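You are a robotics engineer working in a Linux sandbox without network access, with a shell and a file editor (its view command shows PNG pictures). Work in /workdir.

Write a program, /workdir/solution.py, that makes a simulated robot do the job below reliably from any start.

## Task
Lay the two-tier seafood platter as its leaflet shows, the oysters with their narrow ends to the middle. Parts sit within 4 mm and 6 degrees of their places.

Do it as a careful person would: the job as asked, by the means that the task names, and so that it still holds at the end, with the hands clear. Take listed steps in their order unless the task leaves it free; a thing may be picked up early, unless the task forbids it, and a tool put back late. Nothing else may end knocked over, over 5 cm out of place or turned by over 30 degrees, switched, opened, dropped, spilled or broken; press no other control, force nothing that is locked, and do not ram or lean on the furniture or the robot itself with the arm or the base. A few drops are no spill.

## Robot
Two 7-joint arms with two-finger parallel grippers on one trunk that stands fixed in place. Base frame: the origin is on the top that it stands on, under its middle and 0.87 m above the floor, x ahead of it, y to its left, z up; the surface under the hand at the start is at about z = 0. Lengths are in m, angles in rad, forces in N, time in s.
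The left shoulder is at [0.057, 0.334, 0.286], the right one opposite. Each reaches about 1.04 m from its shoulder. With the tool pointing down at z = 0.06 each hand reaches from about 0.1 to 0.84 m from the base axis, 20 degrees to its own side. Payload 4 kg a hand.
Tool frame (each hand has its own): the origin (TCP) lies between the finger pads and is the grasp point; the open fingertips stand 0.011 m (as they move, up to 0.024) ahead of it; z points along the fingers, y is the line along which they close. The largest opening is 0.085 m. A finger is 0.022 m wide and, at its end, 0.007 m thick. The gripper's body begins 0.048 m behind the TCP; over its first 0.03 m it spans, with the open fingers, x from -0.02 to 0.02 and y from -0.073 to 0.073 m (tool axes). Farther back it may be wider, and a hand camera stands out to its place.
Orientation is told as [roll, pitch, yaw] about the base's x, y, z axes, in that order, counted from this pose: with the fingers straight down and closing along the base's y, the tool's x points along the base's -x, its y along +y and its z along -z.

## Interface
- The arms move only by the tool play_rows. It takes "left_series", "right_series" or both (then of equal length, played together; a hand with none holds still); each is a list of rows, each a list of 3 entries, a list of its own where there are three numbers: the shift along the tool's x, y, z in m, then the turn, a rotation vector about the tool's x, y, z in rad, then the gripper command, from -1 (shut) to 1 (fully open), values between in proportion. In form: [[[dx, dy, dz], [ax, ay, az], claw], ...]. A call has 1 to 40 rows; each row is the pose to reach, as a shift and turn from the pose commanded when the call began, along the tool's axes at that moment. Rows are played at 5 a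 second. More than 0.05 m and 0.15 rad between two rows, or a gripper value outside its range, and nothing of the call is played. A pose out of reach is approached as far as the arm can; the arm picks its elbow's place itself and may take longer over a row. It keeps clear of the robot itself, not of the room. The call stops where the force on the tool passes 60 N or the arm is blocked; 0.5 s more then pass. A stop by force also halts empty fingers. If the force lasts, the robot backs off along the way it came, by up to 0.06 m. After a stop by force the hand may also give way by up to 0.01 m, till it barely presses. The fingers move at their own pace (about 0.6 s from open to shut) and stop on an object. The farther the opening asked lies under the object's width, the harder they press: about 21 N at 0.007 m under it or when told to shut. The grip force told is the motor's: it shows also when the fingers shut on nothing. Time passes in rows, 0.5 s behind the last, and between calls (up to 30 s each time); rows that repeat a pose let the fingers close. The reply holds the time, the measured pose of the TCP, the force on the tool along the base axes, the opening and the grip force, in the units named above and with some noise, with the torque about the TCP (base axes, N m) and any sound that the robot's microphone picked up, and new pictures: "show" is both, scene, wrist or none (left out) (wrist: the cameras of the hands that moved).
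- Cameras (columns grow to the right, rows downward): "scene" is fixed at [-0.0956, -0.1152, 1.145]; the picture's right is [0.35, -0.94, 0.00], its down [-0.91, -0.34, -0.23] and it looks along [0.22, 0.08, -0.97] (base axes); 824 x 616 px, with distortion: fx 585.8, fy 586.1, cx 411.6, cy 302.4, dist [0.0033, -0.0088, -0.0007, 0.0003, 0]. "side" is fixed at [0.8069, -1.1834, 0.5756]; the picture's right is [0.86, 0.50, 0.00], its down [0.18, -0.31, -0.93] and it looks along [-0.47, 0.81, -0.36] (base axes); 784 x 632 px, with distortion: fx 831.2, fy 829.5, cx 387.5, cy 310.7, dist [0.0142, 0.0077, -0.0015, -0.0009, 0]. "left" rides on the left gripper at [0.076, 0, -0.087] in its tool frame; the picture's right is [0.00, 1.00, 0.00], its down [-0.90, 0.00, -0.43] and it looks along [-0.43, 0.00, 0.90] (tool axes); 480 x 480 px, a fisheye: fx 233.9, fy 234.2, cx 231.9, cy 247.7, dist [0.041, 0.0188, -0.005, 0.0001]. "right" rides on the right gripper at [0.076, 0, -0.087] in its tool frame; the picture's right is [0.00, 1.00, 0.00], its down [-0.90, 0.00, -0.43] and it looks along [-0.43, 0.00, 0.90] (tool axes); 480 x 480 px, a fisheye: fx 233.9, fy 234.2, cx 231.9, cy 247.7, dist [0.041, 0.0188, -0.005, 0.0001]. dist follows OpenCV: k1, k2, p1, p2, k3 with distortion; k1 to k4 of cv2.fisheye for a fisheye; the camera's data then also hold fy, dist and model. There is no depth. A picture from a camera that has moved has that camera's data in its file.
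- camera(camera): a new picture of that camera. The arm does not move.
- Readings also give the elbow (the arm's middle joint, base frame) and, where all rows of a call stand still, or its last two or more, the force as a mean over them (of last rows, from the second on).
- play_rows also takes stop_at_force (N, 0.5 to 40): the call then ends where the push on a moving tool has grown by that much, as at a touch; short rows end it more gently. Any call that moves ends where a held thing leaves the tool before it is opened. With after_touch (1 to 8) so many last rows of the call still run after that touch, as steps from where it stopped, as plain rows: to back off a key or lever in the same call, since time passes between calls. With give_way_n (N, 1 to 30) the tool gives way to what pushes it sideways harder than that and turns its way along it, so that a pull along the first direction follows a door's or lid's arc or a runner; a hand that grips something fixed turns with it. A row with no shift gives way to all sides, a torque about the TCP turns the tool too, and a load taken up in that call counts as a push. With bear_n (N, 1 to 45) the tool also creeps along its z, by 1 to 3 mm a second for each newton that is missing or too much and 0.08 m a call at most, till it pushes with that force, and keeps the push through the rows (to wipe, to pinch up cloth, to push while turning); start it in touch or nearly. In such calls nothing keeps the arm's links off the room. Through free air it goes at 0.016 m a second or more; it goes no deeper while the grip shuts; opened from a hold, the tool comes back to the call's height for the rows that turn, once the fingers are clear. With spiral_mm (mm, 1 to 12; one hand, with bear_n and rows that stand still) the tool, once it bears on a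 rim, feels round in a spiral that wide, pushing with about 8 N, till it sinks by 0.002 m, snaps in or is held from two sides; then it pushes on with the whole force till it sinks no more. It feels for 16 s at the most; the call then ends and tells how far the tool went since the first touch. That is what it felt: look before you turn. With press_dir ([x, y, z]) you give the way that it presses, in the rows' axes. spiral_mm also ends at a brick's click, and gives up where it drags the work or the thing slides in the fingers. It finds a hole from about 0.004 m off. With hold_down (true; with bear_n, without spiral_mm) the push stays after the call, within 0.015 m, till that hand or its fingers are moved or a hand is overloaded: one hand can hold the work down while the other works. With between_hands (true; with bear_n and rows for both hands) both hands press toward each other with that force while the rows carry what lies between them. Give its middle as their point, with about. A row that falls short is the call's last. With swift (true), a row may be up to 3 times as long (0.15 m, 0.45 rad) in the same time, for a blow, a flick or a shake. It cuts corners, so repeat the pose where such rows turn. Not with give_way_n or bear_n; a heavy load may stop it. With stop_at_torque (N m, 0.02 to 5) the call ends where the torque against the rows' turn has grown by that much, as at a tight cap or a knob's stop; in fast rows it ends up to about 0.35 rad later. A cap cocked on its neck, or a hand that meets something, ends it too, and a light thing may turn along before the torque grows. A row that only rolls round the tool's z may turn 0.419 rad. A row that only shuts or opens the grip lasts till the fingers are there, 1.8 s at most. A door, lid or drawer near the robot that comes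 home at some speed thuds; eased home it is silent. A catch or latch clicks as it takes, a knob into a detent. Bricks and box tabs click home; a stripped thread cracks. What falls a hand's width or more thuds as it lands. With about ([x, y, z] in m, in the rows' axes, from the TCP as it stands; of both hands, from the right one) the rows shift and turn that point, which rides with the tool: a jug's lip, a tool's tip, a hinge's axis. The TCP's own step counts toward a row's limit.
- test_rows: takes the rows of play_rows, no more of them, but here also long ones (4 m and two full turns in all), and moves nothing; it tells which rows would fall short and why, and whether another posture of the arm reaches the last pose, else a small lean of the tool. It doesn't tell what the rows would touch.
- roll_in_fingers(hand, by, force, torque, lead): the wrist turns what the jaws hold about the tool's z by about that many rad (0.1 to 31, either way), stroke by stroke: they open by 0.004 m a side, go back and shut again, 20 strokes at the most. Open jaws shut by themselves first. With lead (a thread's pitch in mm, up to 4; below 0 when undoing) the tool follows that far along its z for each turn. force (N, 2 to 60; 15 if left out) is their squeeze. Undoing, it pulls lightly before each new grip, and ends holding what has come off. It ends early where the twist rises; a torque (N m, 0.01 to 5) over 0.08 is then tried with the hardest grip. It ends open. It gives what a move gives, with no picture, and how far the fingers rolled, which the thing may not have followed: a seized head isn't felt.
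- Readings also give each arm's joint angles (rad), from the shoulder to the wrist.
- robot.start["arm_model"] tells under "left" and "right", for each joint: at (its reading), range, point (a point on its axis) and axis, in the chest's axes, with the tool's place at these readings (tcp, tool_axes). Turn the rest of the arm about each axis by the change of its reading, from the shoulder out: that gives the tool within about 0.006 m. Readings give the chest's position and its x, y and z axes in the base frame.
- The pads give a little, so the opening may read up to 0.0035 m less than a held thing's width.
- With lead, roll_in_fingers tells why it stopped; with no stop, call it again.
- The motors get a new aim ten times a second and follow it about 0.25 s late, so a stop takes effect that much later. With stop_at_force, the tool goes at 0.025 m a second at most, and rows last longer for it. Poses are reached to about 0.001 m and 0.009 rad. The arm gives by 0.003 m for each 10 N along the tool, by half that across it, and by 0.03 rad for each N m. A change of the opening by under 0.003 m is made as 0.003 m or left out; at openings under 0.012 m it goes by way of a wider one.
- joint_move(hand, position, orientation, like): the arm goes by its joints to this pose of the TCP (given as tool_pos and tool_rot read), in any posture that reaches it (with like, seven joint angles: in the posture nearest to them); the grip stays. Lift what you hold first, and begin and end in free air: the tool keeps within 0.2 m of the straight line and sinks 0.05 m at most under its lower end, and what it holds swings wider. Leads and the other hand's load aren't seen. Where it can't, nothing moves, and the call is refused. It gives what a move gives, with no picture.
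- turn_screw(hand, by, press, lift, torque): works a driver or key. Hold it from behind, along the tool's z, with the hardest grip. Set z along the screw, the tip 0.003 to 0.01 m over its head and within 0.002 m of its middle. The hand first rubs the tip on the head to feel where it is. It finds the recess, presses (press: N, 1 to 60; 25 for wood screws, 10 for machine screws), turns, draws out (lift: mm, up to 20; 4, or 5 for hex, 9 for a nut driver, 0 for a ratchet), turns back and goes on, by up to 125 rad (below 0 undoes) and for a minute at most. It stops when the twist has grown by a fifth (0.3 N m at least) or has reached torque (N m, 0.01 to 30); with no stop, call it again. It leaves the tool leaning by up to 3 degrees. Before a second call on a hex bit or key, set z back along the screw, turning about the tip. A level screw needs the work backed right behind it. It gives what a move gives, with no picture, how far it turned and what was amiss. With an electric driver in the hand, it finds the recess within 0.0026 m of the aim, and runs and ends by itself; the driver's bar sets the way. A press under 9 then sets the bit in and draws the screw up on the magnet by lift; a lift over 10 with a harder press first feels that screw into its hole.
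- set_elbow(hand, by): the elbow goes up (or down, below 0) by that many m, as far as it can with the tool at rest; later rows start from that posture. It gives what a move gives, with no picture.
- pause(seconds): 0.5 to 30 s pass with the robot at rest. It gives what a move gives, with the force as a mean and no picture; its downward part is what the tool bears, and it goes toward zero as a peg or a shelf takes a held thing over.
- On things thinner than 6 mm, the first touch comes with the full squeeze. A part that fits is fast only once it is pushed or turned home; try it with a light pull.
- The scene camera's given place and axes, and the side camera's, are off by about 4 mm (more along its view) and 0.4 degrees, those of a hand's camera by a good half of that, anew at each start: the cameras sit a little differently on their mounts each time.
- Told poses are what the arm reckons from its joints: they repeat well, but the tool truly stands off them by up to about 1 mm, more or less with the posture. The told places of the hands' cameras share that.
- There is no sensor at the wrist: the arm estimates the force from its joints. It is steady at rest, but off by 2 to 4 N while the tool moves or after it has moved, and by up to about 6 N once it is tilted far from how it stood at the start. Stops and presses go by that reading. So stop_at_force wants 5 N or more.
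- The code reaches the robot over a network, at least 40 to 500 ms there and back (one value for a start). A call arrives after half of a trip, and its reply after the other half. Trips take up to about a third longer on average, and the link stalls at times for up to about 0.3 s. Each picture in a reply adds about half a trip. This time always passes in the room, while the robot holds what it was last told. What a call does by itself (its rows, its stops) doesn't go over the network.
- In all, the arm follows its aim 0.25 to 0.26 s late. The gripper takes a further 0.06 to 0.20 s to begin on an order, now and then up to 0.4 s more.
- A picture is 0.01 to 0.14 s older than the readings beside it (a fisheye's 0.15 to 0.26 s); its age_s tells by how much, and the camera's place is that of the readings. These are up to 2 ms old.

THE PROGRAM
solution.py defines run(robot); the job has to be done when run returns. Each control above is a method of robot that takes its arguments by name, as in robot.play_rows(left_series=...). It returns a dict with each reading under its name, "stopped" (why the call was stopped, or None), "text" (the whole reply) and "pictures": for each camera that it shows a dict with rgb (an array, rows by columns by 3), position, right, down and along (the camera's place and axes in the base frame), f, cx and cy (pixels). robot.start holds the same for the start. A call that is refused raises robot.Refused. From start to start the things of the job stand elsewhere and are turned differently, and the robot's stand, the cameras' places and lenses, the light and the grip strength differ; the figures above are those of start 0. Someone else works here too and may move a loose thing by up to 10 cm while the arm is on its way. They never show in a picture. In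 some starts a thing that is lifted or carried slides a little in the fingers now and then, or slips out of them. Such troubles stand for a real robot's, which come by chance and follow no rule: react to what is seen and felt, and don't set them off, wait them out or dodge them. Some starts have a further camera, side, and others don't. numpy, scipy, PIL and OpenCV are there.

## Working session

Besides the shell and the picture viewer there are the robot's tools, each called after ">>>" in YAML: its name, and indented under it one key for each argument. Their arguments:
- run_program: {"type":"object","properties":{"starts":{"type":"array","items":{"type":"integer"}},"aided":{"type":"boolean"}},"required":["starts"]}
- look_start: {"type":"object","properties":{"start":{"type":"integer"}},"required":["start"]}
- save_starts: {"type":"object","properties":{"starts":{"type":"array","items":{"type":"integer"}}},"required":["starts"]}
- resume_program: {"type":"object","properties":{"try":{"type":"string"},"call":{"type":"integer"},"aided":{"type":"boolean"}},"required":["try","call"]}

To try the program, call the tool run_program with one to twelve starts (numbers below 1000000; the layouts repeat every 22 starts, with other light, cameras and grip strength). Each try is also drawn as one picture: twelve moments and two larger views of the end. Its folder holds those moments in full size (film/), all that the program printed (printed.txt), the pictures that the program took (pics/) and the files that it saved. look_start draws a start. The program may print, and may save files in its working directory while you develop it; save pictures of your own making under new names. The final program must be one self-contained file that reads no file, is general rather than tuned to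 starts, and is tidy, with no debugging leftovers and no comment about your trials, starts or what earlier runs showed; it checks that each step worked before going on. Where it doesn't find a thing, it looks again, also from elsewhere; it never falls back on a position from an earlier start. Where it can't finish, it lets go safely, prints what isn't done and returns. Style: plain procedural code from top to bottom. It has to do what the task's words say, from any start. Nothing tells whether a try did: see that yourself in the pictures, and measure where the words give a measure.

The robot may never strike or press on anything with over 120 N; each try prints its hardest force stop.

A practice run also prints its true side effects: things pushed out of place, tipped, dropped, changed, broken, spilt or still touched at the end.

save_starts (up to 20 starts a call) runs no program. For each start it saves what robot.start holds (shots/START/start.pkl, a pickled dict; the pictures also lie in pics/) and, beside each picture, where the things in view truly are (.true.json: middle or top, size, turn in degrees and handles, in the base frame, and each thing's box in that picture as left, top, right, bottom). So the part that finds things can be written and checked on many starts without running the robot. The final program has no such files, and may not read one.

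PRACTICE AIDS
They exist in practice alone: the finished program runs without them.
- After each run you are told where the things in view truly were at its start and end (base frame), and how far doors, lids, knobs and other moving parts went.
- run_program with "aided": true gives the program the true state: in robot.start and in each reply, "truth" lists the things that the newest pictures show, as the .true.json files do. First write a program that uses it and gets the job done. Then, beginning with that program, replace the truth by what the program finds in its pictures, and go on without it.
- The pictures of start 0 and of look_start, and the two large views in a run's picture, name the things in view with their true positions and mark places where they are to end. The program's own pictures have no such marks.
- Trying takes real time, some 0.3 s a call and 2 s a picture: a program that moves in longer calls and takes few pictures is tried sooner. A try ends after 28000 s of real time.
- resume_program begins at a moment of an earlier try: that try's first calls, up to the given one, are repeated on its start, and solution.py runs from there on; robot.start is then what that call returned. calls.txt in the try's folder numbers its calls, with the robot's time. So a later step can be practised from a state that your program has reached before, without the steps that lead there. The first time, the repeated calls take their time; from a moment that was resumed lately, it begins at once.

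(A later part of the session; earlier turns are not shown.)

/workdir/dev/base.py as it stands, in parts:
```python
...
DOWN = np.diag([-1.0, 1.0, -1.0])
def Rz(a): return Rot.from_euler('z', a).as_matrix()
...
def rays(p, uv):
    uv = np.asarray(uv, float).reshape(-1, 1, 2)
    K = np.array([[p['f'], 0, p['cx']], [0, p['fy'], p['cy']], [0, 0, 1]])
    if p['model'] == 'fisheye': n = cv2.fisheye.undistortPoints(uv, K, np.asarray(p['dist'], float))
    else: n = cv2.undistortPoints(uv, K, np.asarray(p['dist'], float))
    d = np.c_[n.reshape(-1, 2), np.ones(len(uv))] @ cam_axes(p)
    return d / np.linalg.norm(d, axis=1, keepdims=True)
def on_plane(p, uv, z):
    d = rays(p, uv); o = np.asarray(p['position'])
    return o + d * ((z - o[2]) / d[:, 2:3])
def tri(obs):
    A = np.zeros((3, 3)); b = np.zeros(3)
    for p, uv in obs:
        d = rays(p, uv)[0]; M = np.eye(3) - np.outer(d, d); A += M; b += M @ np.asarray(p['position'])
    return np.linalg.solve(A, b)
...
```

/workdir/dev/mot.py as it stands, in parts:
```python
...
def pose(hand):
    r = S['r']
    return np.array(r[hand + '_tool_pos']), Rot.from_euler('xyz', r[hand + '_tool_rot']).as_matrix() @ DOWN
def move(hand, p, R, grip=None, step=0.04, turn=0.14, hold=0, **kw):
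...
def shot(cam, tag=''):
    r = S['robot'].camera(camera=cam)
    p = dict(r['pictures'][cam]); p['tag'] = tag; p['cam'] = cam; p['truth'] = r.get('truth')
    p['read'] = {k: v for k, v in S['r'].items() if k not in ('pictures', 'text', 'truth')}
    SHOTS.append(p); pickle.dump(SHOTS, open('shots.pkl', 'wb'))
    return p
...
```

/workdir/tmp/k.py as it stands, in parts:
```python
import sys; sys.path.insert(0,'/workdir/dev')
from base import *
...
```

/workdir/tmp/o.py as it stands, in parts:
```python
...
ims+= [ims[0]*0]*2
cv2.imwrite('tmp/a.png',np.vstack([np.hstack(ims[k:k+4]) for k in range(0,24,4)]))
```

```bash
cd /workdir; grep -v -E '^(left_|right_|chest|t:)' runs/005_start11/printed.txt | sed -e "s/'size': \[[^]]*\], //; s/'name': //; s/'centre': //; s/'foot_top_z': //" | sed -e 's/ q \[.*//' | cut -c1-600 | awk '!(/TRUE/ && $0==p){print} /TRUE/{p=$0}' | sed -e 's/\] \[[-0-9. ]*\] None/]/' | head -130
```

```text
{'stopped': None, 'text': "right hand would fall short: row 2 (row 2: the arm would meet the robot's body; short by 0.208 m and 0.0 rad; no clear posture reaches the last pose from here; it does with the tool turned by [0.0, 0.524, 0.0] rad about the base axes)", 'right hand would fall short': "row 2 (row 2: the arm would meet the robot's body; short by 0.208 m and 0.0 rad; no clear posture reaches the last pose from here; it does with the tool turned by [0.0, 0.524, 0.0] rad about the base axes)"}
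every row is in reach
===== lemon half
right move [ 0.465 -0.455  0.16 ] err [0.4 0.2 0.1] F [0.6, 0.5, -1.1] op 0.0853 0.1
right move [ 0.465 -0.455  0.083] err [-0.9 -0.6  0. ] F [1.0, -0.7, -0.1] op 0.0853 0.0
right move [ 0.465 -0.455  0.033] err [0.9 0.3 0.2] F [0.7, -2.1, 1.0] op 0.0853 0.1
   TRUE {'lemon half', [0.465, -0.455, 0.014], 'yaw': -178.0, 'tilt': 0, [0.0, 0.028]}
right move [ 0.465 -0.455  0.033] err [-0.1 -1.  -0.2] F [1.2, -1.9, 0.3] op 0.0468 21.4
   TRUE {'lemon half', [0.465, -0.456, 0.014], 'yaw': -178.0, 'tilt': 0, [0.0, 0.028]}
right move [ 0.465 -0.455  0.16 ] err [0.  0.6 0.4] F [-0.3, -1.2, -1.1] op 0.0464 20.7
   TRUE {'lemon half', [0.466, -0.455, 0.141], 'yaw': -178.0, 'tilt': 1, [0.127, 0.156]}
right move [ 0.2893 -0.072   0.16  ] err [ 0.7  1.1 -1. ] F [-0.4, -2.6, -2.2] op 0.0464 20.9
   TRUE {'lemon half', [0.291, -0.071, 0.14], 'yaw': -124.0, 'tilt': 1, [0.126, 0.155]}
right move [ 0.2893 -0.072   0.074 ] err [-0.1  0.1  0.6] F [0.2, -0.7, 0.5] op 0.0464 20.9
   TRUE {'lemon half', [0.29, -0.072, 0.056], 'yaw': -124.0, 'tilt': 1, [0.042, 0.071]}
right move [ 0.2893 -0.072   0.045 ] err [ 0.3 -0.4  3.9] [ 0.     0.002 -0.004] stopped in row 10 (right hand): the force on the tool changed by as much as was asked; the commanded pose now lies on the row's line, as far along as the tool got F [0.1, -0.3, 1.8] op 0.0468 21.3
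right joints allow a turn about the tool's z of: [6.283, -1.047]
stopped in row 10 (right hand): the force on the tool changed by as much as was asked; the commanded pose now lies on the row's line, as far along as the tool got
   TRUE {'lemon half', [0.29, -0.072, 0.03], 'yaw': -123.0, 'tilt': 1, [0.016, 0.045]}
right move [ 0.2896 -0.0724  0.0489] err [0. 0. 0.] F [0.2, 0.0, 1.1] op 0.0619 0.0
   TRUE {'lemon half', [0.29, -0.072, 0.03], 'yaw': -123.0, 'tilt': 0, [0.016, 0.044]}
right move [ 0.2893 -0.072   0.099 ] err [ 0.1 -0.   0. ] F [0.1, -1.2, -1.7] op 0.0619 0.0
right move [ 0.2893 -0.072   0.16  ] err [ 0.1 -0.6 -0.5] F [0.8, -0.8, -2.7] op 0.0619 0.1
===== sauce pot
right move [ 0.281 -0.447  0.16 ] err [-0.2  1.3  0.7] F [-0.4, -1.5, -0.6] op 0.0848 0.0
right move [ 0.281 -0.447  0.083] err [-0.7 -1.4  0.1] F [1.2, -1.6, 0.4] op 0.0853 0.1
right move [ 0.281 -0.447  0.033] err [-0.7  0.4 -0.3] F [0.6, -1.3, -0.5] op 0.0848 0.2
   TRUE {'sauce pot', [0.281, -0.447, 0.016], 'yaw': -136.0, 'tilt': 0, [0.0, 0.031]}
right move [ 0.281 -0.447  0.033] err [1.1 0.  0.5] F [0.6, -0.4, -0.4] op 0.0468 20.8
   TRUE {'sauce pot', [0.282, -0.448, 0.016], 'yaw': -136.0, 'tilt': 0, [0.0, 0.031]}
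right move [ 0.281 -0.447  0.16 ] err [-0.6 -0.1  0. ] F [0.4, -0.3, -2.0] op 0.0468 21.4
   TRUE {'sauce pot', [0.28, -0.448, 0.141], 'yaw': -136.0, 'tilt': 0, [0.126, 0.157]}
right move [ 0.354 -0.093  0.16 ] err [ 1.9  0.  -0.4] F [0.0, -2.4, -1.5] op 0.0468 21.8
   TRUE {'sauce pot', [0.356, -0.095, 0.142], 'yaw': -101.0, 'tilt': 1, [0.126, 0.158]}
right move [ 0.354 -0.093  0.074] err [-0.3  0.1 -0.1] F [1.2, -0.5, -0.4] op 0.0468 21.3
   TRUE {'sauce pot', [0.355, -0.094, 0.057], 'yaw': -100.0, 'tilt': 0, [0.041, 0.072]}
right move [ 0.354 -0.093  0.045] err [-0.1 -0.3  4.2] [ 0.001  0.003 -0.001] stopped in row 10 (right hand): the force on the tool changed by as much as was asked; the commanded pose now lies on the row's line, as far along as the tool got F [0.1, -0.8, 1.3] op 0.0468 22.2
right joints allow a turn about the tool's z of: [6.283, -0.175]
stopped in row 10 (right hand): the force on the tool changed by as much as was asked; the commanded pose now lies on the row's line, as far along as the tool got
   TRUE {'sauce pot', [0.354, -0.094, 0.032], 'yaw': -100.0, 'tilt': 0, [0.016, 0.047]}
right move [ 0.3539 -0.0933  0.0492] err [0.2 0.1 0. ] F [0.7, -0.6, 0.6] op 0.0615 0.0
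right move [ 0.354 -0.093  0.099] err [-0.1  0.   0. ] F [-0.8, -1.4, -2.1] op 0.0615 0.0
right move [ 0.354 -0.093  0.16 ] err [-0.1 -0.2  0.5] F [0.6, -0.3, -2.0] op 0.0615 0.0
right move [ 0.4  -0.3   0.25] err [ -9.8  43.7 -19.6] F [-0.5, 1.0, -1.2] op 0.0615 0.2
===== oyster
left move [0.372 0.275 0.1  ] err [ 0.1  0.1 -0.2] F [-0.4, 0.7, 0.8] op 0.0853 0.2
left move [0.372 0.275 0.084] err [-0.2  0.1  0.3] F [0.4, 1.2, 0.9] op 0.0853 0.0
left move [0.372 0.275 0.034] err [ 0.1 -0.5 -0.5] F [-1.0, 1.3, 0.7] op 0.0853 0.0
   TRUE {'oyster', [0.369, 0.275, 0.014], 'yaw': -3.0, 'tilt': 0, [0.004, 0.024]}
left move [0.372 0.275 0.034] err [0.8 0.3 1.2] F [-0.8, 0.6, 3.2] op 0.0481 21.7
left move [0.372 0.275 0.1  ] err [-0.1  0.2 -0.2] F [0.3, 0.3, -2.0] op 0.0481 22.1
   TRUE {'oyster', [0.368, 0.276, 0.078], 'yaw': -3.0, 'tilt': 0, [0.068, 0.088]}
left move [ 0.4615 -0.0179  0.1   ] err [-1.7 -0.4 -0.9] F [-0.4, 1.7, -1.7] op 0.0481 21.8
   TRUE {'oyster', [0.457, -0.017, 0.078], 'yaw': -19.0, 'tilt': 0, [0.068, 0.088]}
left move [ 0.4615 -0.0179  0.071 ] err [ 0.5 -0.5  0.6] F [0.1, 1.1, -1.1] op 0.0481 21.8
   TRUE {'oyster', [0.459, -0.017, 0.05], 'yaw': -18.0, 'tilt': 0, [0.039, 0.06]}
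left move [ 0.4615 -0.0179  0.042 ] err [-0.5  0.4  5.3] [-0.    -0.005 -0.002] stopped in row 10 (left hand): the force on the tool changed by as much as was asked; the commanded pose now lies on the row's line, as far along as the tool got F [-0.6, 0.9, 1.1] op 0.0481 21.9
left joints allow a turn about the tool's z of: [1.047, -6.283]
stopped in row 10 (left hand): the force on the tool changed by as much as was asked; the commanded pose now lies on the row's line, as far along as the tool got
   TRUE {'oyster', [0.458, -0.017, 0.026], 'yaw': -18.0, 'tilt': 0, [0.016, 0.036]}
left move [ 0.461  -0.0175  0.0473] err [ 0.2 -0.2  0. ] F [-0.6, 0.4, 0.6] op 0.0575 0.0
left move [ 0.4615 -0.0179  0.096 ] err [-0.1 -0.2  0.4] F [0.7, 0.5, -1.1] op 0.0575 0.0
left move [ 0.4615 -0.0179  0.1   ] err [-0.3  0.  -0.8] F [0.7, 0.8, -1.1] op 0.0575 0.1
===== oyster
left move [0.37   0.3475 0.1   ] err [ 0.5  0.4 -0.4] F [-0.4, 0.7, -1.2] op 0.0853 0.0
left move [0.37   0.3475 0.081 ] err [-0.3  0.   0.5] F [-0.6, 0.6, -0.5] op 0.0853 0.1
left move [0.37   0.3475 0.031 ] err [ 0.8  0.4 -0.4] F [-0.6, 1.0, 0.4] op 0.0853 0.0
   TRUE {'oyster', [0.367, 0.347, 0.014], 'yaw': 7.0, 'tilt': 0, [0.004, 0.024]}
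left move [0.37   0.3475 0.031 ] err [ 0.  -0.3  0. ] F [-0.8, 1.3, 0.5] op 0.0481 21.8
   TRUE {'oyster', [0.366, 0.347, 0.014], 'yaw': 6.0, 'tilt': 0, [0.004, 0.024]}
left move [0.37   0.3475 0.1   ] err [ 0.1 -0.8 -0.1] F [-1.0, 1.0, -1.5] op 0.0481 22.0
   TRUE {'oyster', [0.366, 0.347, 0.082], 'yaw': 6.0, 'tilt': 1, [0.072, 0.093]}
left move [ 0.4204 -0.0744  0.1   ] err [ 0.4  0.6 -1. ] F [0.0, 1.1, -0.9] op 0.0481 21.5
   TRUE {'oyster', [0.419, -0.07, 0.081], 'yaw': -54.0, 'tilt': 1, [0.071, 0.092]}
left move [ 0.4204 -0.0744  0.068 ] err [-0.3 -0.2  0. ] F [-0.3, 0.8, 0.5] op 0.0481 21.7
   TRUE {'oyster', [0.418, -0.071, 0.051], 'yaw': -54.0, 'tilt': 0, [0.041, 0.061]}
left move [ 0.4204 -0.0744  0.039 ] err [-0.2  0.1  7.5] [ 0.002 -0.004  0.006] stopped in row 10 (left hand): the force on the tool changed by as much as was asked; the commanded pose now lies on the row's line, as far along as the tool got F [-0.5, 1.3, 1.2] op 0.0481 21.6
left joints allow a turn about the tool's z of: [0.524, -6.283]
stopped in row 10 (left hand): the force on the tool changed by as much as was asked; the commanded pose now lies on the row's line, as far along as the tool got
   TRUE {'oyster', [0.418, -0.071, 0.03], 'yaw': -55.0, 'tilt': 1, [0.019, 0.04]}
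left move [ 0.4202 -0.0743  0.0465] err [0.3 0.1 0. ] F [-0.7, 0.4, 0.7] op 0.0575 0.1
   TRUE {'oyster', [0.419, -0.072, 0.026], 'yaw': -54.0, 'tilt': 0, [0.016, 0.036]}
left move [ 0.4204 -0.0744  0.093 ] err [-0.2  0.4  0.2] F [0.1, 1.0, -1.0] op 0.0575 0.0
left move [ 0.4204 -0.0744  0.1   ] err [ 0.6 -1.  -0.2] F [-0.7, 1.1, -1.2] op 0.0575 0.0
left move [0.45 0.33 0.25] err [-0.2 -1.1  1.5] F [-0.2, 1.0, -0.9] op 0.0575 0.1
===== ring stand
right move [ 0.33  -0.211  0.2  ] err [-0.3  0.   0. ] F [1.5, -2.3, 0.0] op 0.0428 0.1
right move [ 0.33  -0.211  0.155] err [ 0.2  0.3 -0.1] F [0.5, -0.4, 0.5] op 0.0424 0.0
right move [ 0.33  -0.211  0.105] err [ 0.6 -0.1  0.2] F [0.9, -1.1, 0.9] op 0.0424 0.2
   TRUE {'ring stand', [0.378, -0.211, 0.05], 'yaw': -90.0, 'tilt': 0, [0.0, 0.1]}
right move [ 0.33  -0.211  0.105] err [-0.8  0.2  0.2] F [1.5, -1.2, 0.4] op 0.008 22.1
   TRUE {'ring stand', [0.377, -0.211, 0.05], 'yaw': -90.0, 'tilt': 0, [0.0, 0.1]}
right move [ 0.33  -0.211  0.2  ] err [0.5 0.5 0.3] F [0.7, -0.5, -3.4] op 0.0124 21.8
   TRUE {'ring stand', [0.348, -0.211, 0.124], 'yaw': -90.0, 'tilt': 32, [0.054, 0.194]}
right move [0.306 0.017 0.2  ] err [ 0.1 -0.4 -1.3] F [0.7, -2.3, -1.3] op 0.008 22.1
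   TRUE {'ring stand', [0.354, 0.016, 0.139], 'yaw': -90.0, 'tilt': 0, [0.089, 0.19]}
right move [0.306 0.017 0.146] err [-0.1 -0.5 -0.7] F [-0.3, -0.5, 0.6] op 0.008 21.3
   TRUE {'ring stand', [0.354, 0.016, 0.087], 'yaw': -90.0, 'tilt': 1, [0.036, 0.137]}
right move [0.306 0.017 0.117] err [-0.3 -0.1  7.8] [ 0.     0.003 -0.003] stopped in row 10 (right hand): the force on the tool changed by as much as was asked; the commanded pose now lies on the row's line, as far along as the tool got F [0.2, -1.3, 1.0] op 0.008 21.6
right joints allow a turn about the tool's z of: [6.283, -0.524]
stopped in row 10 (right hand): the force on the tool changed by as much as was asked; the commanded pose now lies on the row's line, as far along as the tool got
   TRUE {'ring stand', [0.354, 0.017, 0.066], 'yaw': -90.0, 'tilt': 0, [0.016, 0.116]}
right move [0.3057 0.0169 0.1248] err [ 0.2 -0.2  0. ] F [1.4, -1.5, 0.4] op 0.0304 0.1
right move [0.306 0.017 0.171] err [ 0.4  0.4 -0.1] F [1.4, -1.4, -1.3] op 0.0304 0.0
right move [0.306 0.017 0.2  ] err [ 0.3 -0.   0.1] F [0.1, -1.2, -1.4] op 0.0304 0.0
===== ice dish
right move [ 0.513 -0.286  0.2  ] err [-78.7 113.9  -0.6] F [0.0, -1.2, -1.6] op 0.0304 0.0
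right move [ 0.513 -0.286  0.094] err [-78.1 110.6 101.2] F [0.8, 0.2, 0.4] op 0.0304 0.0
right move [ 0.513 -0.286  0.044] err [-76.3 107.7 146.2] F [-1.1, -0.6, 0.6] op 0.0304 0.0
   TRUE {'ice dish', [0.59, -0.286, 0.017], 'yaw': 19.0, 'tilt': 0, [0.0, 0.034]}
right move [ 0.513 -0.286  0.044] err [-74.4 102.  138. ] F [-0.5, 0.4, 1.2] op 0.0 16.3
right move [ 0.513 -0.286  0.2  ] err [-73.9  99.5 -17.8] F [-0.1, 0.4, 0.2] op 0.0 16.7
right move [0.277 0.017 0.2  ] err [0.  1.1 0.5] F [1.5, -2.7, -0.7] op 0.0 16.0
right move [0.277 0.017 0.179] err [-0.3 -0.1 -0.5] F [1.2, -1.3, -0.3] op 0.0 16.6
right move [0.277 0.017 0.15 ] err [ 0.4 -0.4  0.5] F [0.3, -1.4, 1.3] op 0.0 16.3
right joints allow a turn about the tool's z of: [6.283, -0.524]
right move [0.2774 0.0166 0.1505] err [0.1 0.1 0.2] F [0.4, -1.7, -0.6] op 0.0208 0.0
right move [0.277 0.017 0.204] err [0.1 0.3 0.1] F [-0.3, -1.8, -1.5] op 0.0208 0.0
right move [0.277 0.017 0.2  ] err [-0.1  0.2 -0.5] F [0.7, -1.1, 0.9] op 0.0208 0.1
right move [ 0.4  -0.3   0.25] err [-16.3  40.9  -7.2] F [0.1, -1.2, -1.0] op 0.0208 0.0
===== sea urchin
left move [0.462 0.278 0.2  ] err [-0.1  0.5 -0.7] F [-0.1, 0.4, -0.1] op 0.0853 0.1
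left move [0.462 0.278 0.083] err [ 0.1 -0.1  0.6] F [-0.1, 0.7, 0.3] op 0.0853 0.0
left move [0.462 0.278 0.033] err [ 0.1 -0.4  0.8] F [0.4, -0.1, 3.8] op 0.0853 0.1
   TRUE {'sea urchin', [0.462, 0.278, 0.018], 'yaw': -88.0, 'tilt': 0, [0.004, 0.031]}
left move [0.462 0.278 0.033] err [-0.2  1.3 -0.9] F [0.6, 0.3, 0.9] op 0.0441 20.8
   TRUE {'sea urchin', [0.462, 0.279, 0.018], 'yaw': -88.0, 'tilt': 0, [0.004, 0.031]}
left move [0.462 0.278 0.2  ] err [-0.2  0.5 -0.6] F [0.6, -0.1, -1.8] op 0.0441 20.6
   TRUE {'sea urchin', [0.463, 0.279, 0.185], 'yaw': -88.0, 'tilt': 1, [0.171, 0.198]}
left move [0.312 0.017 0.2  ] err [-0.6 -0.6  0.6] F [-0.5, 0.7, -1.3] op 0.0441 21.0
```

```bash
cd /workdir; python3 - <<'E'
import sys; sys.path.insert(0,'/workdir/dev')
from base import *
S=pickle.load(open('runs/005_start11/shots.pkl','rb'))
print([(i,p['tag']) for i,p in enumerate(S) if 'hover' in p['tag']])
def g(i):
    im=S[i]['rgb']
    if im.shape[0]!=480: im=im[60:540,250:730]
    im=im[:,:,::-1].copy(); cv2.putText(im,S[i]['tag'],(5,470),0,0.6,(0,255,255),2); return im
L=[0,2,5,8, 12,14,16,23, 24,26,27,28]
cv2.imwrite('tmp/a.png',np.vstack([np.hstack([g(i) for i in L[k:k+4]]) for k in (0,4,8)]))
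E
```

```text
[(0, 'lemon half hover'), (6, 'sauce pot hover'), (12, 'oyster hover'), (18, 'oyster hover'), (24, 'ring stand hover'), (30, 'ice dish hover'), (36, 'sea urchin hover')]
```

View /workdir/tmp/a.png

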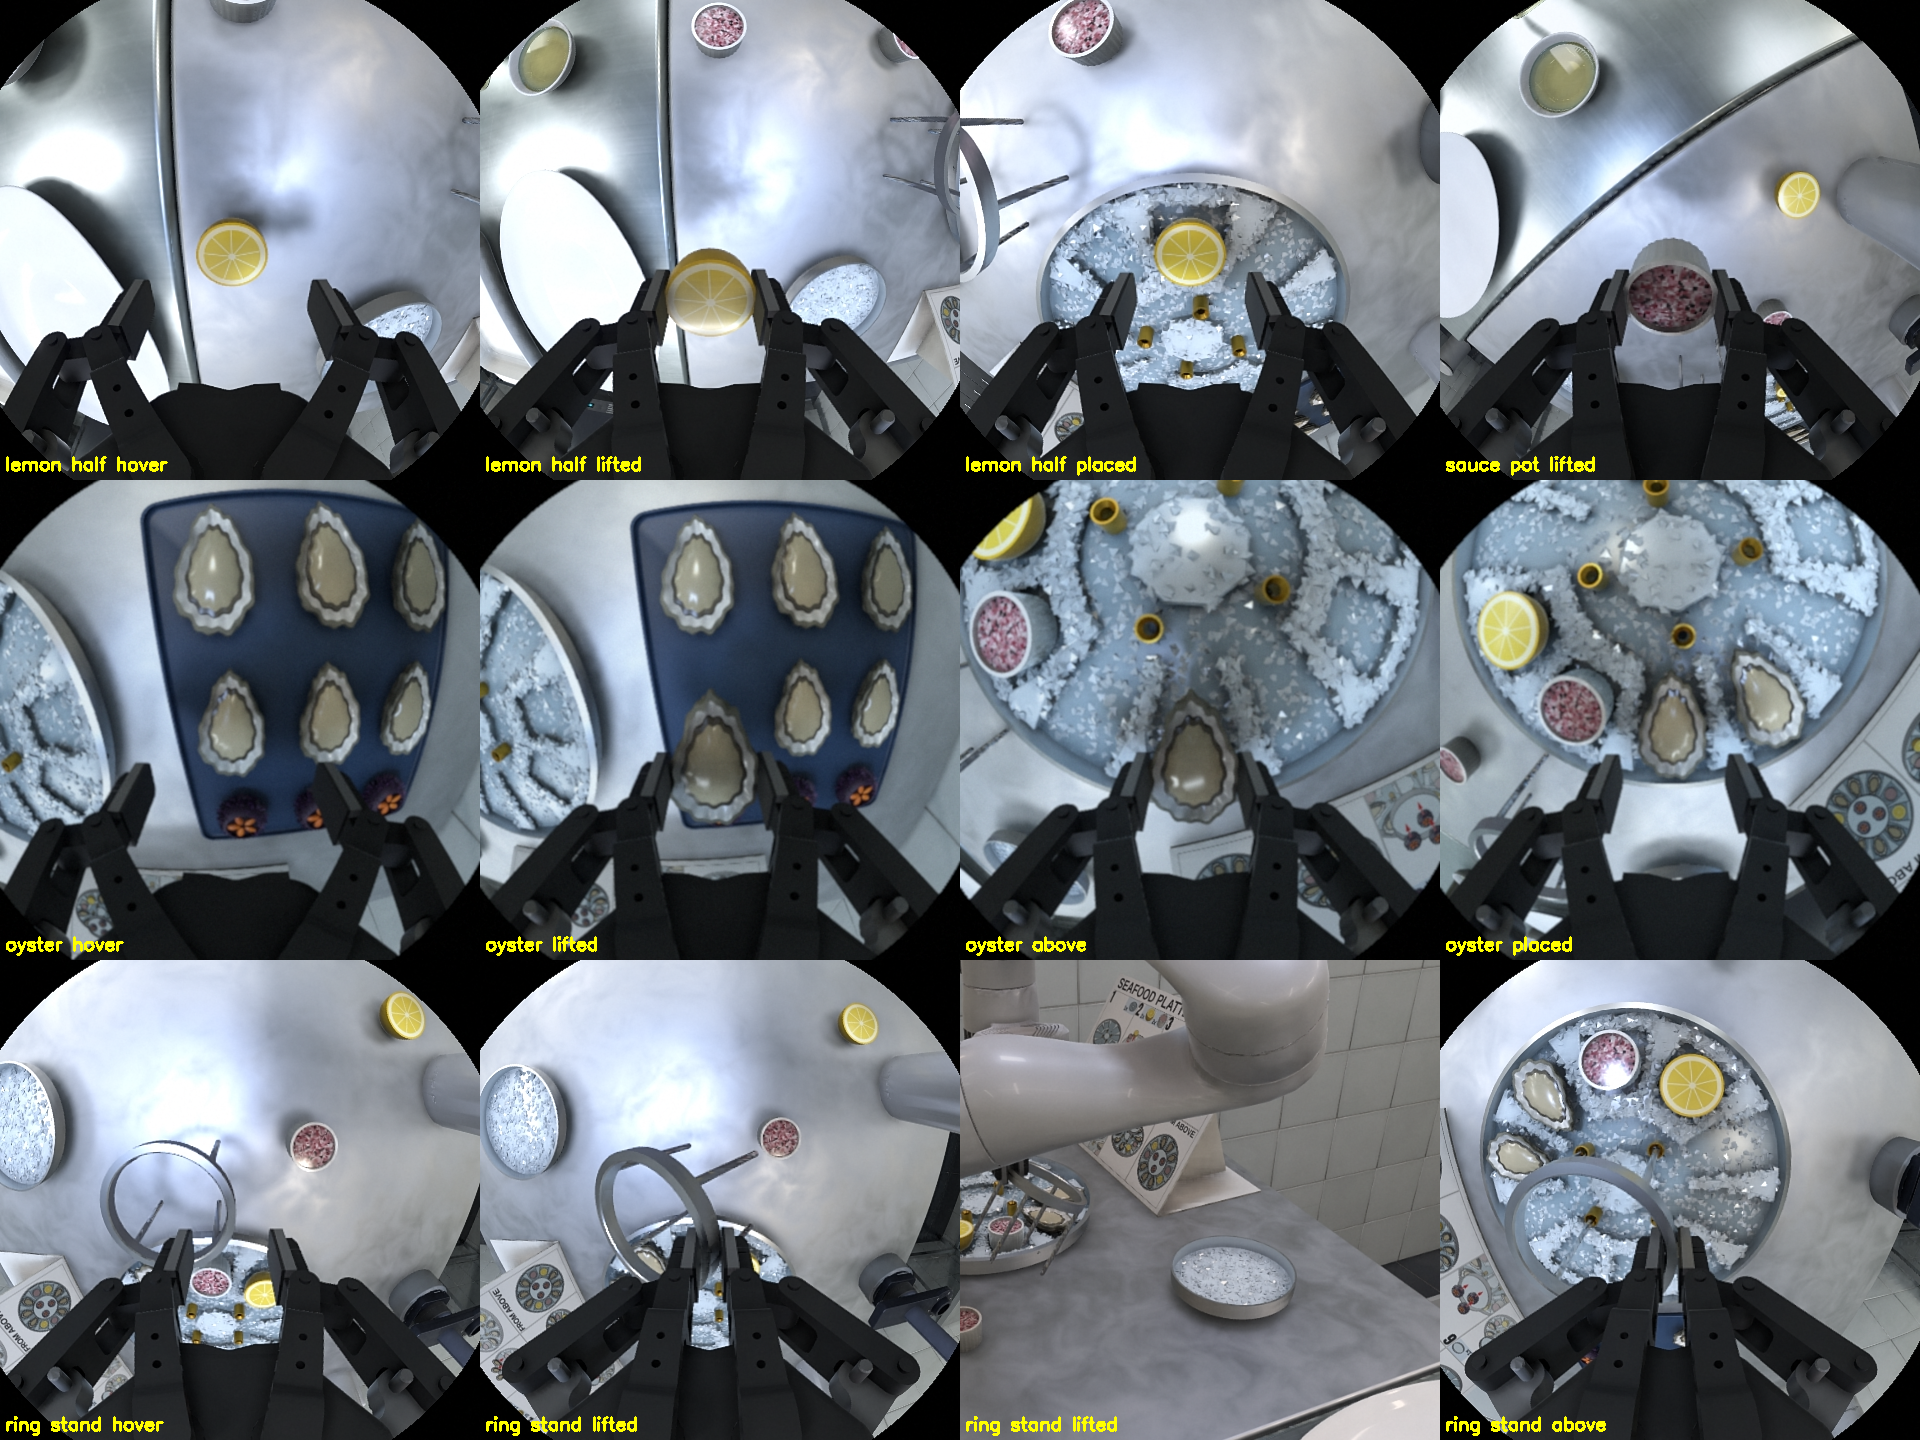

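```bash
cd /workdir; cat > dev/ex3.py <<'E'
def truth(name, s=0.5):
    r = S['robot'].pause(seconds=s)
    t = [t for t in r['truth'] if t['name'] == name][0]
    print('   TRUE', t['centre'], t['yaw'], 'tilt', t['tilt'], t['foot_top_z'], 'op', r['right_opening'], r['right_gripper_force'], 'F', r['right_wrist_force'], r['right_torque']); return t
def run(robot):
    S['robot'] = robot; S['r'] = robot.start
    up = np.array([0, 0, 1.]); R = Rz(-np.pi / 2) @ DOWN
    for name, r, zs in (('ring stand', 0.048, (0.105, 0.095, 0.111)), ('ice dish', 0.077, (0.046, 0.042))):
        for k, z in enumerate(zs):
            print('=====', name, z)
            c = truth(name)['centre']; p = np.array([c[0] - r, c[1], z])
            if k == 0:
                S['r'] = robot.joint_move(hand='right', position=[p[0], p[1], 0.2], orientation=[0, 0, -np.pi / 2], like=[0.2, 0.5, 0, 1.6, 0, 1.0, 1.3])
            move('right', p + 0.05 * up, R, -0.4)
            move('right', p, R, step=0.01, stop_at_force=8)
            move('right', pose('right')[0], R, -1, hold=4); truth(name)
            move('right', p + 0.02 * up, R, step=0.005); truth(name); truth(name, 2)
            move('right', p + 0.1 * up, R, step=0.02); truth(name); truth(name, 2); truth(name, 2)
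            if k == 0: shot('right'); shot('side')
            move('right', p + 0.03 * up, R, step=0.02); truth(name)
            move('right', p, R, step=0.005, stop_at_force=8); truth(name)
            move('right', pose('right')[0], R, -0.4, hold=3)
            move('right', [p[0], p[1], 0.2], R)
E
sed -i "s/    print(hand, 'move'.*/    if S['r']['stopped'] or np.linalg.norm(p1-p)>0.003: print(hand, 'move', np.round(p, 4), 'err', np.round((p1 - p) * 1000, 1), str(S['r']['stopped'])[:70])/" dev/mot.py
cat dev/base.py dev/mot.py dev/ex3.py > solution.py
```

```text
(no output)
```

>>> run_program:
  starts: [11,18]
  aided: true

```text
start 11: the program ran to its end; ended at 164 s after 96 calls; force stops 0; side effects: none; picture: runs/006_start11/film.png
truly, at the start (base frame, m): ice platter middle [0.354, 0.017, 0.017], turned -90.0 degrees; ring stand middle [0.378, -0.211, 0.05], turned -90.0 degrees; ice dish middle [0.59, -0.286, 0.017], turned 19.0 degrees; sauce pot middle [0.251, -0.247, 0.016], turned -171.0 degrees; oyster middle [0.261, 0.416, 0.014], turned 2.0 degrees; oyster middle [0.263, 0.344, 0.014], turned 7.0 degrees; oyster middle [0.265, 0.272, 0.014], turned -3.0 degrees; lemon half middle [0.157, -0.393, 0.014], turned -71.0 degrees; sauce pot middle [0.281, -0.447, 0.016], turned -136.0 degrees; oyster middle [0.365, 0.419, 0.014], turned 2.0 degrees; oyster middle [0.367, 0.347, 0.014], turned 7.0 degrees; oyster middle [0.369, 0.275, 0.014], turned -3.0 degrees; lemon half middle [0.465, -0.455, 0.014], turned -178.0 degrees; sea urchin middle [0.457, 0.422, 0.018], turned -88.0 degrees; sea urchin middle [0.459, 0.35, 0.018], turned -88.0 degrees; sea urchin middle [0.462, 0.278, 0.018], turned -88.0 degrees
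truly, at the end (base frame, m): ice platter middle [0.354, 0.017, 0.017], turned -90.0 degrees; ring stand middle [0.376, -0.21, 0.05], turned -91.0 degrees; ice dish middle [0.589, -0.29, 0.017], turned 16.0 degrees; sauce pot middle [0.251, -0.247, 0.016], turned -171.0 degrees; oyster middle [0.261, 0.416, 0.014], turned 2.0 degrees; oyster middle [0.263, 0.344, 0.014], turned 7.0 degrees; oyster middle [0.265, 0.272, 0.014], turned -3.0 degrees; lemon half middle [0.157, -0.393, 0.014], turned -71.0 degrees; sauce pot middle [0.281, -0.447, 0.016], turned -136.0 degrees; oyster middle [0.365, 0.419, 0.014], turned 2.0 degrees; oyster middle [0.367, 0.347, 0.014], turned 7.0 degrees; oyster middle [0.369, 0.275, 0.014], turned -3.0 degrees; lemon half middle [0.465, -0.455, 0.014], turned -178.0 degrees; sea urchin middle [0.457, 0.422, 0.018], turned -88.0 degrees; sea urchin middle [0.459, 0.35, 0.018], turned -88.0 degrees; sea urchin middle [0.462, 0.278, 0.018], turned -88.0 degrees
[0.26, 0.1, -0.07]
   TRUE [0.375, -0.211, 0.15] -91.0 tilt 0 [0.1, 0.201] op 0.008 21.6 F [0.6, -1.2, -4.5] [0.25, 0.13, -0.08]
   TRUE [0.375, -0.211, 0.15] -91.0 tilt 0 [0.1, 0.201] op 0.008 21.4 F [0.6, -1.3, -4.8] [0.26, 0.13, -0.08]
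   TRUE [0.375, -0.211, 0.08] -91.0 tilt 0 [0.029, 0.13] op 0.008 21.7 F [0.3, -1.0, -1.6] [0.17, 0.08, 0.11]
   TRUE [0.376, -0.21, 0.051] -91.0 tilt 0 [0.0, 0.101] op 0.008 21.7 F [0.2, -2.1, -0.7] [0.32, 0.11, -0.05]
===== ice dish 0.046
   TRUE [0.59, -0.286, 0.017] 19.0 tilt 0 [0.0, 0.034] op 0.0256 0.0 F [-0.3, -1.7, -1.7] [0.29, -0.1, -0.06]
   TRUE [0.588, -0.287, 0.017] 19.0 tilt 0 [0.0, 0.034] op 0.0044 19.7 F [0.0, -1.3, -0.2] [0.25, 0.06, -0.07]
   TRUE [0.588, -0.288, 0.034] 18.0 tilt 2 [0.013, 0.055] op 0.0048 19.0 F [-0.2, -0.6, -4.2] [0.17, 0.2, -0.14]
   TRUE [0.588, -0.288, 0.034] 18.0 tilt 2 [0.013, 0.055] op 0.0048 19.4 F [-0.2, -0.6, -4.0] [0.17, 0.2, -0.14]
   TRUE [0.587, -0.289, 0.114] 18.0 tilt 2 [0.093, 0.135] op 0.0048 19.9 F [0.5, -0.6, -2.9] [0.21, 0.27, -0.11]
   TRUE [0.587, -0.289, 0.114] 18.0 tilt 2 [0.093, 0.135] op 0.0048 19.8 F [0.5, -0.7, -3.0] [0.21, 0.26, -0.11]
   TRUE [0.587, -0.289, 0.114] 18.0 tilt 2 [0.093, 0.135] op 0.0048 19.7 F [0.7, -0.7, -3.0] [0.22, 0.29, -0.11]
   TRUE [0.588, -0.289, 0.044] 18.0 tilt 2 [0.023, 0.065] op 0.0048 19.5 F [1.5, -1.7, -1.5] [0.29, 0.34, -0.09]
   TRUE [0.589, -0.288, 0.017] 18.0 tilt 0 [0.0, 0.035] op 0.0044 19.3 F [0.8, -1.4, -1.9] [0.25, 0.05, 0.06]
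===== ice dish 0.042
   TRUE [0.589, -0.288, 0.017] 18.0 tilt 0 [0.0, 0.034] op 0.026 0.0 F [1.7, -1.8, -0.8] [0.29, 0.21, 0.0]
   TRUE [0.587, -0.291, 0.017] 16.0 tilt 0 [0.0, 0.034] op 0.004 18.9 F [0.0, -1.0, 0.1] [0.24, -0.12, 0.0]
   TRUE [0.587, -0.29, 0.034] 16.0 tilt 1 [0.015, 0.054] op 0.004 19.0 F [0.1, -0.9, -4.2] [0.13, 0.17, -0.09]
   TRUE [0.587, -0.29, 0.034] 16.0 tilt 1 [0.015, 0.054] op 0.004 19.2 F [0.0, -0.9, -4.3] [0.14, 0.16, -0.08]
   TRUE [0.587, -0.291, 0.114] 16.0 tilt 2 [0.095, 0.134] op 0.0044 19.6 F [0.1, -0.7, -3.2] [0.14, 0.27, 0.01]
   TRUE [0.587, -0.291, 0.115] 16.0 tilt 2 [0.095, 0.134] op 0.0044 19.2 F [-0.1, -0.7, -3.2] [0.13, 0.24, 0.01]
   TRUE [0.587, -0.291, 0.115] 16.0 tilt 2 [0.095, 0.134] op 0.0044 19.1 F [0.0, -0.7, -3.2] [0.14, 0.24, 0.0]
   TRUE [0.587, -0.29, 0.044] 16.0 tilt 1 [0.024, 0.064] op 0.0044 19.5 F [0.8, -1.9, -2.2] [0.23, 0.3, 0.1]
   TRUE [0.587, -0.291, 0.017] 16.0 tilt 0 [0.0, 0.034] op 0.004 18.8 F [1.2, -0.3, 0.5] [0.14, 0.21, 0.05]

start 18: the program ran to its end; ended at 149 s after 96 calls; force stops 0; side effects: none; picture: runs/006_start18/film.png
truly, at the start (base frame, m): ice platter middle [0.355, 0.062, 0.017], turned -89.0 degrees; ring stand middle [0.366, -0.224, 0.05], turned -96.0 degrees; ice dish middle [0.541, -0.215, 0.017], turned 177.0 degrees; sauce pot middle [0.333, -0.345, 0.016], turned 169.0 degrees; oyster middle [0.258, 0.434, 0.014], turned 2.0 degrees; oyster middle [0.26, 0.362, 0.014], turned 7.0 degrees; oyster middle [0.262, 0.29, 0.014], turned -3.0 degrees; lemon half middle [0.12, -0.099, 0.014], turned -104.0 degrees; sauce pot middle [0.27, -0.435, 0.016], turned -7.0 degrees; oyster middle [0.362, 0.437, 0.014], turned 2.0 degrees; oyster middle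 [0.364, 0.365, 0.014], turned 7.0 degrees; oyster middle [0.366, 0.293, 0.014], turned -3.0 degrees; lemon half middle [0.169, -0.312, 0.014], turned -127.0 degrees; sea urchin middle [0.455, 0.439, 0.018], turned -88.0 degrees; sea urchin middle [0.457, 0.367, 0.018], turned -88.0 degrees; sea urchin middle [0.459, 0.295, 0.018], turned -88.0 degrees
truly, at the end (base frame, m): ice platter middle [0.355, 0.062, 0.017], turned -89.0 degrees; ring stand middle [0.352, -0.224, 0.05], turned -101.0 degrees; ice dish middle [0.539, -0.219, 0.017], turned 173.0 degrees; sauce pot middle [0.333, -0.345, 0.016], turned 169.0 degrees; oyster middle [0.258, 0.434, 0.014], turned 2.0 degrees; oyster middle [0.26, 0.362, 0.014], turned 7.0 degrees; oyster middle [0.262, 0.29, 0.014], turned -3.0 degrees; lemon half middle [0.12, -0.099, 0.014], turned -104.0 degrees; sauce pot middle [0.27, -0.435, 0.016], turned -7.0 degrees; oyster middle [0.362, 0.437, 0.014], turned 2.0 degrees; oyster middle [0.364, 0.365, 0.014], turned 7.0 degrees; oyster middle [0.366, 0.293, 0.014], turned -3.0 degrees; lemon half middle [0.169, -0.312, 0.014], turned -127.0 degrees; sea urchin middle [0.455, 0.439, 0.018], turned -88.0 degrees; sea urchin middle [0.457, 0.367, 0.018], turned -88.0 degrees; sea urchin middle [0.459, 0.295, 0.018], turned -88.0 degrees
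 [0.363, -0.224, 0.15] -100.0 tilt 0 [0.1, 0.2] op 0.0067 25.4 F [0.2, -1.1, -2.9] [-0.1, 0.11, 0.03]
   TRUE [0.363, -0.224, 0.15] -100.0 tilt 0 [0.1, 0.2] op 0.0067 26.2 F [0.2, -1.1, -2.9] [-0.1, 0.1, 0.03]
   TRUE [0.363, -0.224, 0.081] -101.0 tilt 0 [0.031, 0.132] op 0.0067 25.9 F [1.3, 0.5, -2.6] [-0.2, 0.05, 0.23]
   TRUE [0.364, -0.224, 0.05] -100.0 tilt 0 [0.0, 0.1] op 0.0067 25.4 F [0.8, 0.4, 0.0] [-0.22, 0.15, 0.22]
===== ice dish 0.046
   TRUE [0.541, -0.215, 0.017] 177.0 tilt 0 [0.0, 0.034] op 0.0252 0.1 F [-0.3, 0.5, -1.3] [-0.12, -0.05, 0.03]
   TRUE [0.539, -0.216, 0.017] 176.0 tilt 0 [0.0, 0.034] op 0.0044 23.2 F [-0.2, 0.7, 0.7] [-0.03, -0.15, 0.21]
   TRUE [0.54, -0.217, 0.034] 176.0 tilt 2 [0.014, 0.054] op 0.0048 23.7 F [-0.6, -0.7, -5.0] [-0.02, -0.01, 0.08]
   TRUE [0.54, -0.217, 0.034] 176.0 tilt 2 [0.014, 0.054] op 0.0048 23.8 F [-0.5, -0.7, -5.1] [-0.01, 0.0, 0.09]
   TRUE [0.539, -0.216, 0.114] 176.0 tilt 2 [0.095, 0.134] op 0.0048 23.6 F [1.2, 0.9, -4.5] [-0.39, 0.3, 0.13]
   TRUE [0.539, -0.216, 0.114] 176.0 tilt 2 [0.095, 0.134] op 0.0048 23.6 F [1.1, 0.8, -4.4] [-0.37, 0.3, 0.14]
   TRUE [0.539, -0.216, 0.114] 176.0 tilt 2 [0.095, 0.134] op 0.0048 23.6 F [1.1, 0.8, -4.5] [-0.37, 0.29, 0.13]
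   TRUE [0.539, -0.216, 0.044] 176.0 tilt 2 [0.025, 0.064] op 0.0048 23.2 F [0.0, -0.2, -2.5] [0.0, 0.18, 0.18]
   TRUE [0.539, -0.217, 0.017] 176.0 tilt 0 [0.0, 0.035] op 0.0044 23.7 F [-0.8, 0.0, -0.5] [-0.17, -0.17, 0.1]
===== ice dish 0.042
   TRUE [0.54, -0.217, 0.017] 176.0 tilt 0 [0.0, 0.034] op 0.0259 0.1 F [-0.6, 0.3, -2.4] [-0.12, -0.14, 0.07]
   TRUE [0.538, -0.221, 0.017] 173.0 tilt 0 [0.0, 0.034] op 0.0041 23.1 F [0.2, 0.2, 0.0] [-0.29, -0.14, 0.13]
   TRUE [0.538, -0.22, 0.035] 172.0 tilt 1 [0.016, 0.053] op 0.0041 22.4 F [0.2, -1.5, -4.8] [0.15, 0.11, -0.03]
   TRUE [0.538, -0.22, 0.034] 172.0 tilt 1 [0.016, 0.053] op 0.0041 22.7 F [0.3, -1.5, -4.8] [0.15, 0.12, -0.03]
   TRUE [0.538, -0.22, 0.116] 173.0 tilt 1 [0.097, 0.134] op 0.0041 23.1 F [-0.5, 0.6, -4.2] [-0.15, 0.17, 0.12]
   TRUE [0.538, -0.22, 0.116] 173.0 tilt 1 [0.097, 0.134] op 0.0041 22.8 F [-0.5, 0.5, -4.2] [-0.14, 0.16, 0.12]
   TRUE [0.538, -0.22, 0.116] 173.0 tilt 1 [0.097, 0.134] op 0.0041 22.9 F [-0.5, 0.6, -4.1] [-0.15, 0.16, 0.12]
   TRUE [0.538, -0.219, 0.045] 173.0 tilt 1 [0.026, 0.064] op 0.0041 22.8 F [-0.5, -0.8, -2.7] [-0.06, 0.12, 0.17]
   TRUE [0.539, -0.22, 0.017] 173.0 tilt 0 [0.0, 0.035] op 0.0041 22.6 F [-0.8, 0.8, -0.5] [-0.37, -0.13, 0.24]
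```

```bash
cd /workdir; for s in 11 18; do sed '/ice dish/,$d' runs/006_start$s/printed.txt | sed 's/ F .*//'; done
```

```text
===== ring stand 0.105
   TRUE [0.378, -0.211, 0.05] -90.0 tilt 0 [0.0, 0.1] op 0.0853 0.0
   TRUE [0.377, -0.211, 0.05] -90.0 tilt 0 [0.0, 0.1] op 0.008 21.6
   TRUE [0.376, -0.211, 0.07] -90.0 tilt 0 [0.02, 0.121] op 0.008 21.5
   TRUE [0.376, -0.211, 0.07] -90.0 tilt 0 [0.02, 0.121] op 0.008 21.5
   TRUE [0.377, -0.211, 0.149] -90.0 tilt 0 [0.099, 0.199] op 0.008 21.6
   TRUE [0.377, -0.211, 0.149] -90.0 tilt 0 [0.099, 0.199] op 0.008 22.1
   TRUE [0.377, -0.211, 0.149] -90.0 tilt 0 [0.099, 0.199] op 0.008 21.6
   TRUE [0.378, -0.211, 0.08] -90.0 tilt 0 [0.03, 0.13] op 0.008 21.7
   TRUE [0.377, -0.211, 0.051] -90.0 tilt 0 [0.0, 0.101] op 0.008 21.6
===== ring stand 0.095
   TRUE [0.377, -0.211, 0.05] -90.0 tilt 0 [0.0, 0.1] op 0.0252 0.1
   TRUE [0.377, -0.212, 0.05] -91.0 tilt 0 [0.0, 0.1] op 0.0076 21.7
   TRUE [0.376, -0.211, 0.07] -91.0 tilt 0 [0.019, 0.12] op 0.0076 21.6
   TRUE [0.376, -0.211, 0.07] -91.0 tilt 0 [0.019, 0.12] op 0.0076 21.7
   TRUE [0.376, -0.211, 0.15] -91.0 tilt 0 [0.1, 0.2] op 0.0076 22.2
   TRUE [0.376, -0.211, 0.15] -91.0 tilt 0 [0.1, 0.2] op 0.0076 21.5
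   TRUE [0.376, -0.211, 0.15] -91.0 tilt 0 [0.099, 0.2] op 0.0076 21.8
   TRUE [0.376, -0.211, 0.078] -91.0 tilt 0 [0.028, 0.129] op 0.0076 21.5
   TRUE [0.376, -0.211, 0.05] -91.0 tilt 0 [0.0, 0.1] op 0.0076 22.2
===== ring stand 0.111
   TRUE [0.376, -0.211, 0.05] -91.0 tilt 0 [0.0, 0.1] op 0.026 0.1
   TRUE [0.376, -0.211, 0.05] -91.0 tilt 0 [0.0, 0.1] op 0.008 22.0
   TRUE [0.375, -0.211, 0.071] -91.0 tilt 0 [0.021, 0.121] op 0.008 21.4
   TRUE [0.375, -0.211, 0.071] -91.0 tilt 0 [0.021, 0.121] op 0.008 21.6
   TRUE [0.375, -0.211, 0.15] -91.0 tilt 0 [0.1, 0.201] op 0.008 22.2
   TRUE [0.375, -0.211, 0.15] -91.0 tilt 0 [0.1, 0.201] op 0.008 21.6
   TRUE [0.375, -0.211, 0.15] -91.0 tilt 0 [0.1, 0.201] op 0.008 21.4
   TRUE [0.375, -0.211, 0.08] -91.0 tilt 0 [0.029, 0.13] op 0.008 21.7
   TRUE [0.376, -0.21, 0.051] -91.0 tilt 0 [0.0, 0.101] op 0.008 21.7
===== ring stand 0.105
   TRUE [0.366, -0.224, 0.05] -96.0 tilt 0 [0.0, 0.1] op 0.0851 0.0
   TRUE [0.366, -0.224, 0.05] -96.0 tilt 0 [0.0, 0.1] op 0.007 25.9
   TRUE [0.364, -0.223, 0.071] -96.0 tilt 0 [0.02, 0.121] op 0.007 25.4
   TRUE [0.364, -0.223, 0.071] -96.0 tilt 0 [0.02, 0.121] op 0.007 26.4
   TRUE [0.365, -0.224, 0.15] -100.0 tilt 0 [0.1, 0.201] op 0.0067 25.6
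   TRUE [0.365, -0.224, 0.15] -100.0 tilt 0 [0.1, 0.201] op 0.0067 25.5
   TRUE [0.365, -0.224, 0.15] -100.0 tilt 0 [0.1, 0.201] op 0.0067 25.7
   TRUE [0.365, -0.224, 0.079] -100.0 tilt 1 [0.029, 0.13] op 0.0067 25.2
   TRUE [0.365, -0.224, 0.05] -100.0 tilt 0 [0.0, 0.101] op 0.0067 25.5
===== ring stand 0.095
   TRUE [0.365, -0.224, 0.05] -100.0 tilt 0 [0.0, 0.1] op 0.0259 0.0
   TRUE [0.364, -0.224, 0.05] -100.0 tilt 0 [0.0, 0.1] op 0.0063 25.4
   TRUE [0.365, -0.224, 0.07] -100.0 tilt 0 [0.019, 0.12] op 0.0063 25.1
   TRUE [0.365, -0.224, 0.07] -100.0 tilt 0 [0.019, 0.12] op 0.0063 25.5
   TRUE [0.363, -0.224, 0.149] -100.0 tilt 0 [0.099, 0.199] op 0.0063 25.3
   TRUE [0.363, -0.224, 0.149] -100.0 tilt 0 [0.099, 0.2] op 0.0063 25.6
   TRUE [0.363, -0.224, 0.149] -100.0 tilt 0 [0.099, 0.2] op 0.0063 25.1
   TRUE [0.364, -0.223, 0.08] -100.0 tilt 0 [0.029, 0.13] op 0.0063 25.0
   TRUE [0.364, -0.224, 0.05] -100.0 tilt 0 [0.0, 0.1] op 0.0063 25.5
===== ring stand 0.111
   TRUE [0.364, -0.224, 0.05] -100.0 tilt 0 [0.0, 0.1] op 0.0259 0.1
   TRUE [0.362, -0.224, 0.05] -100.0 tilt 0 [0.0, 0.1] op 0.0067 25.8
   TRUE [0.363, -0.225, 0.071] -101.0 tilt 0 [0.021, 0.121] op 0.0067 25.3
   TRUE [0.363, -0.225, 0.071] -101.0 tilt 0 [0.021, 0.121] op 0.0067 25.5
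   TRUE [0.363, -0.224, 0.15] -100.0 tilt 0 [0.1, 0.2] op 0.0067 25.5
   TRUE [0.363, -0.224, 0.15] -100.0 tilt 0 [0.1, 0.2] op 0.0067 25.4
   TRUE [0.363, -0.224, 0.15] -100.0 tilt 0 [0.1, 0.2] op 0.0067 26.2
   TRUE [0.363, -0.224, 0.081] -101.0 tilt 0 [0.031, 0.132] op 0.0067 25.9
   TRUE [0.364, -0.224, 0.05] -100.0 tilt 0 [0.0, 0.1] op 0.0067 25.4
```

```bash
cd /workdir; python3 - <<'E'
import sys; sys.path.insert(0,'/workdir/dev')
from base import *
np.set_printoptions(precision=3,suppress=True)
s=pickle.load(open('/workdir/shots/0/start.pkl','rb'))
P=s['pictures']; a,b=P['scene'],P['side']
print('plate front',tri([(a,(385,322)),(b,(370,270))]),'back',tri([(a,(351,421)),(b,(281,256))]))
print('foot',on_plane(b,[(307,320),(361,320)],0))
def y0(p,uv):
    d=rays(p,uv)[0];o=p['position'];return o-d*o[1]/d[1]
print('mast',y0(b,(333,262)),y0(b,(300,125)),y0(b,(335,300)))
print('bottle',on_plane(b,[(150,600)],0),'bowl',tri([(a,(709,332)),(b,(255,515))]))
print('wall',on_plane(a,[(68,288),(205,5)],0),'edge',on_plane(a,[(590,483),(705,80)],0))
for i in (3,12):
    s=pickle.load(open(f'/workdir/shots/{i}/start.pkl','rb')); print(s['left_elbow'],s['left_joint angles'])
E
```

```text
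plate front [0.083 0.001 0.117] back [-0.102 -0.008  0.115]
foot [[-0.05  -0.015  0.   ]
 [ 0.037  0.035  0.   ]]
mast [0.002 0.    0.118] [-0.06   0.     0.356] [0.004 0.    0.045]
bottle [[ 0.258 -0.719  0.   ]] bowl [ 0.293 -0.584  0.033]
wall [[-0.052  0.642  0.   ]
 [ 0.652  0.665  0.   ]] edge [[-0.049 -0.454  0.   ]
 [ 0.859 -0.453  0.   ]]
[0.1831, 0.2101, 0.6699] [0.803, 0.421, -0.061, 1.412, 0.026, 1.307, 2.278]
[0.2959, 0.2691, 0.629] [0.278, 0.625, -0.464, 1.026, 0.265, 1.543, 2.471]
```

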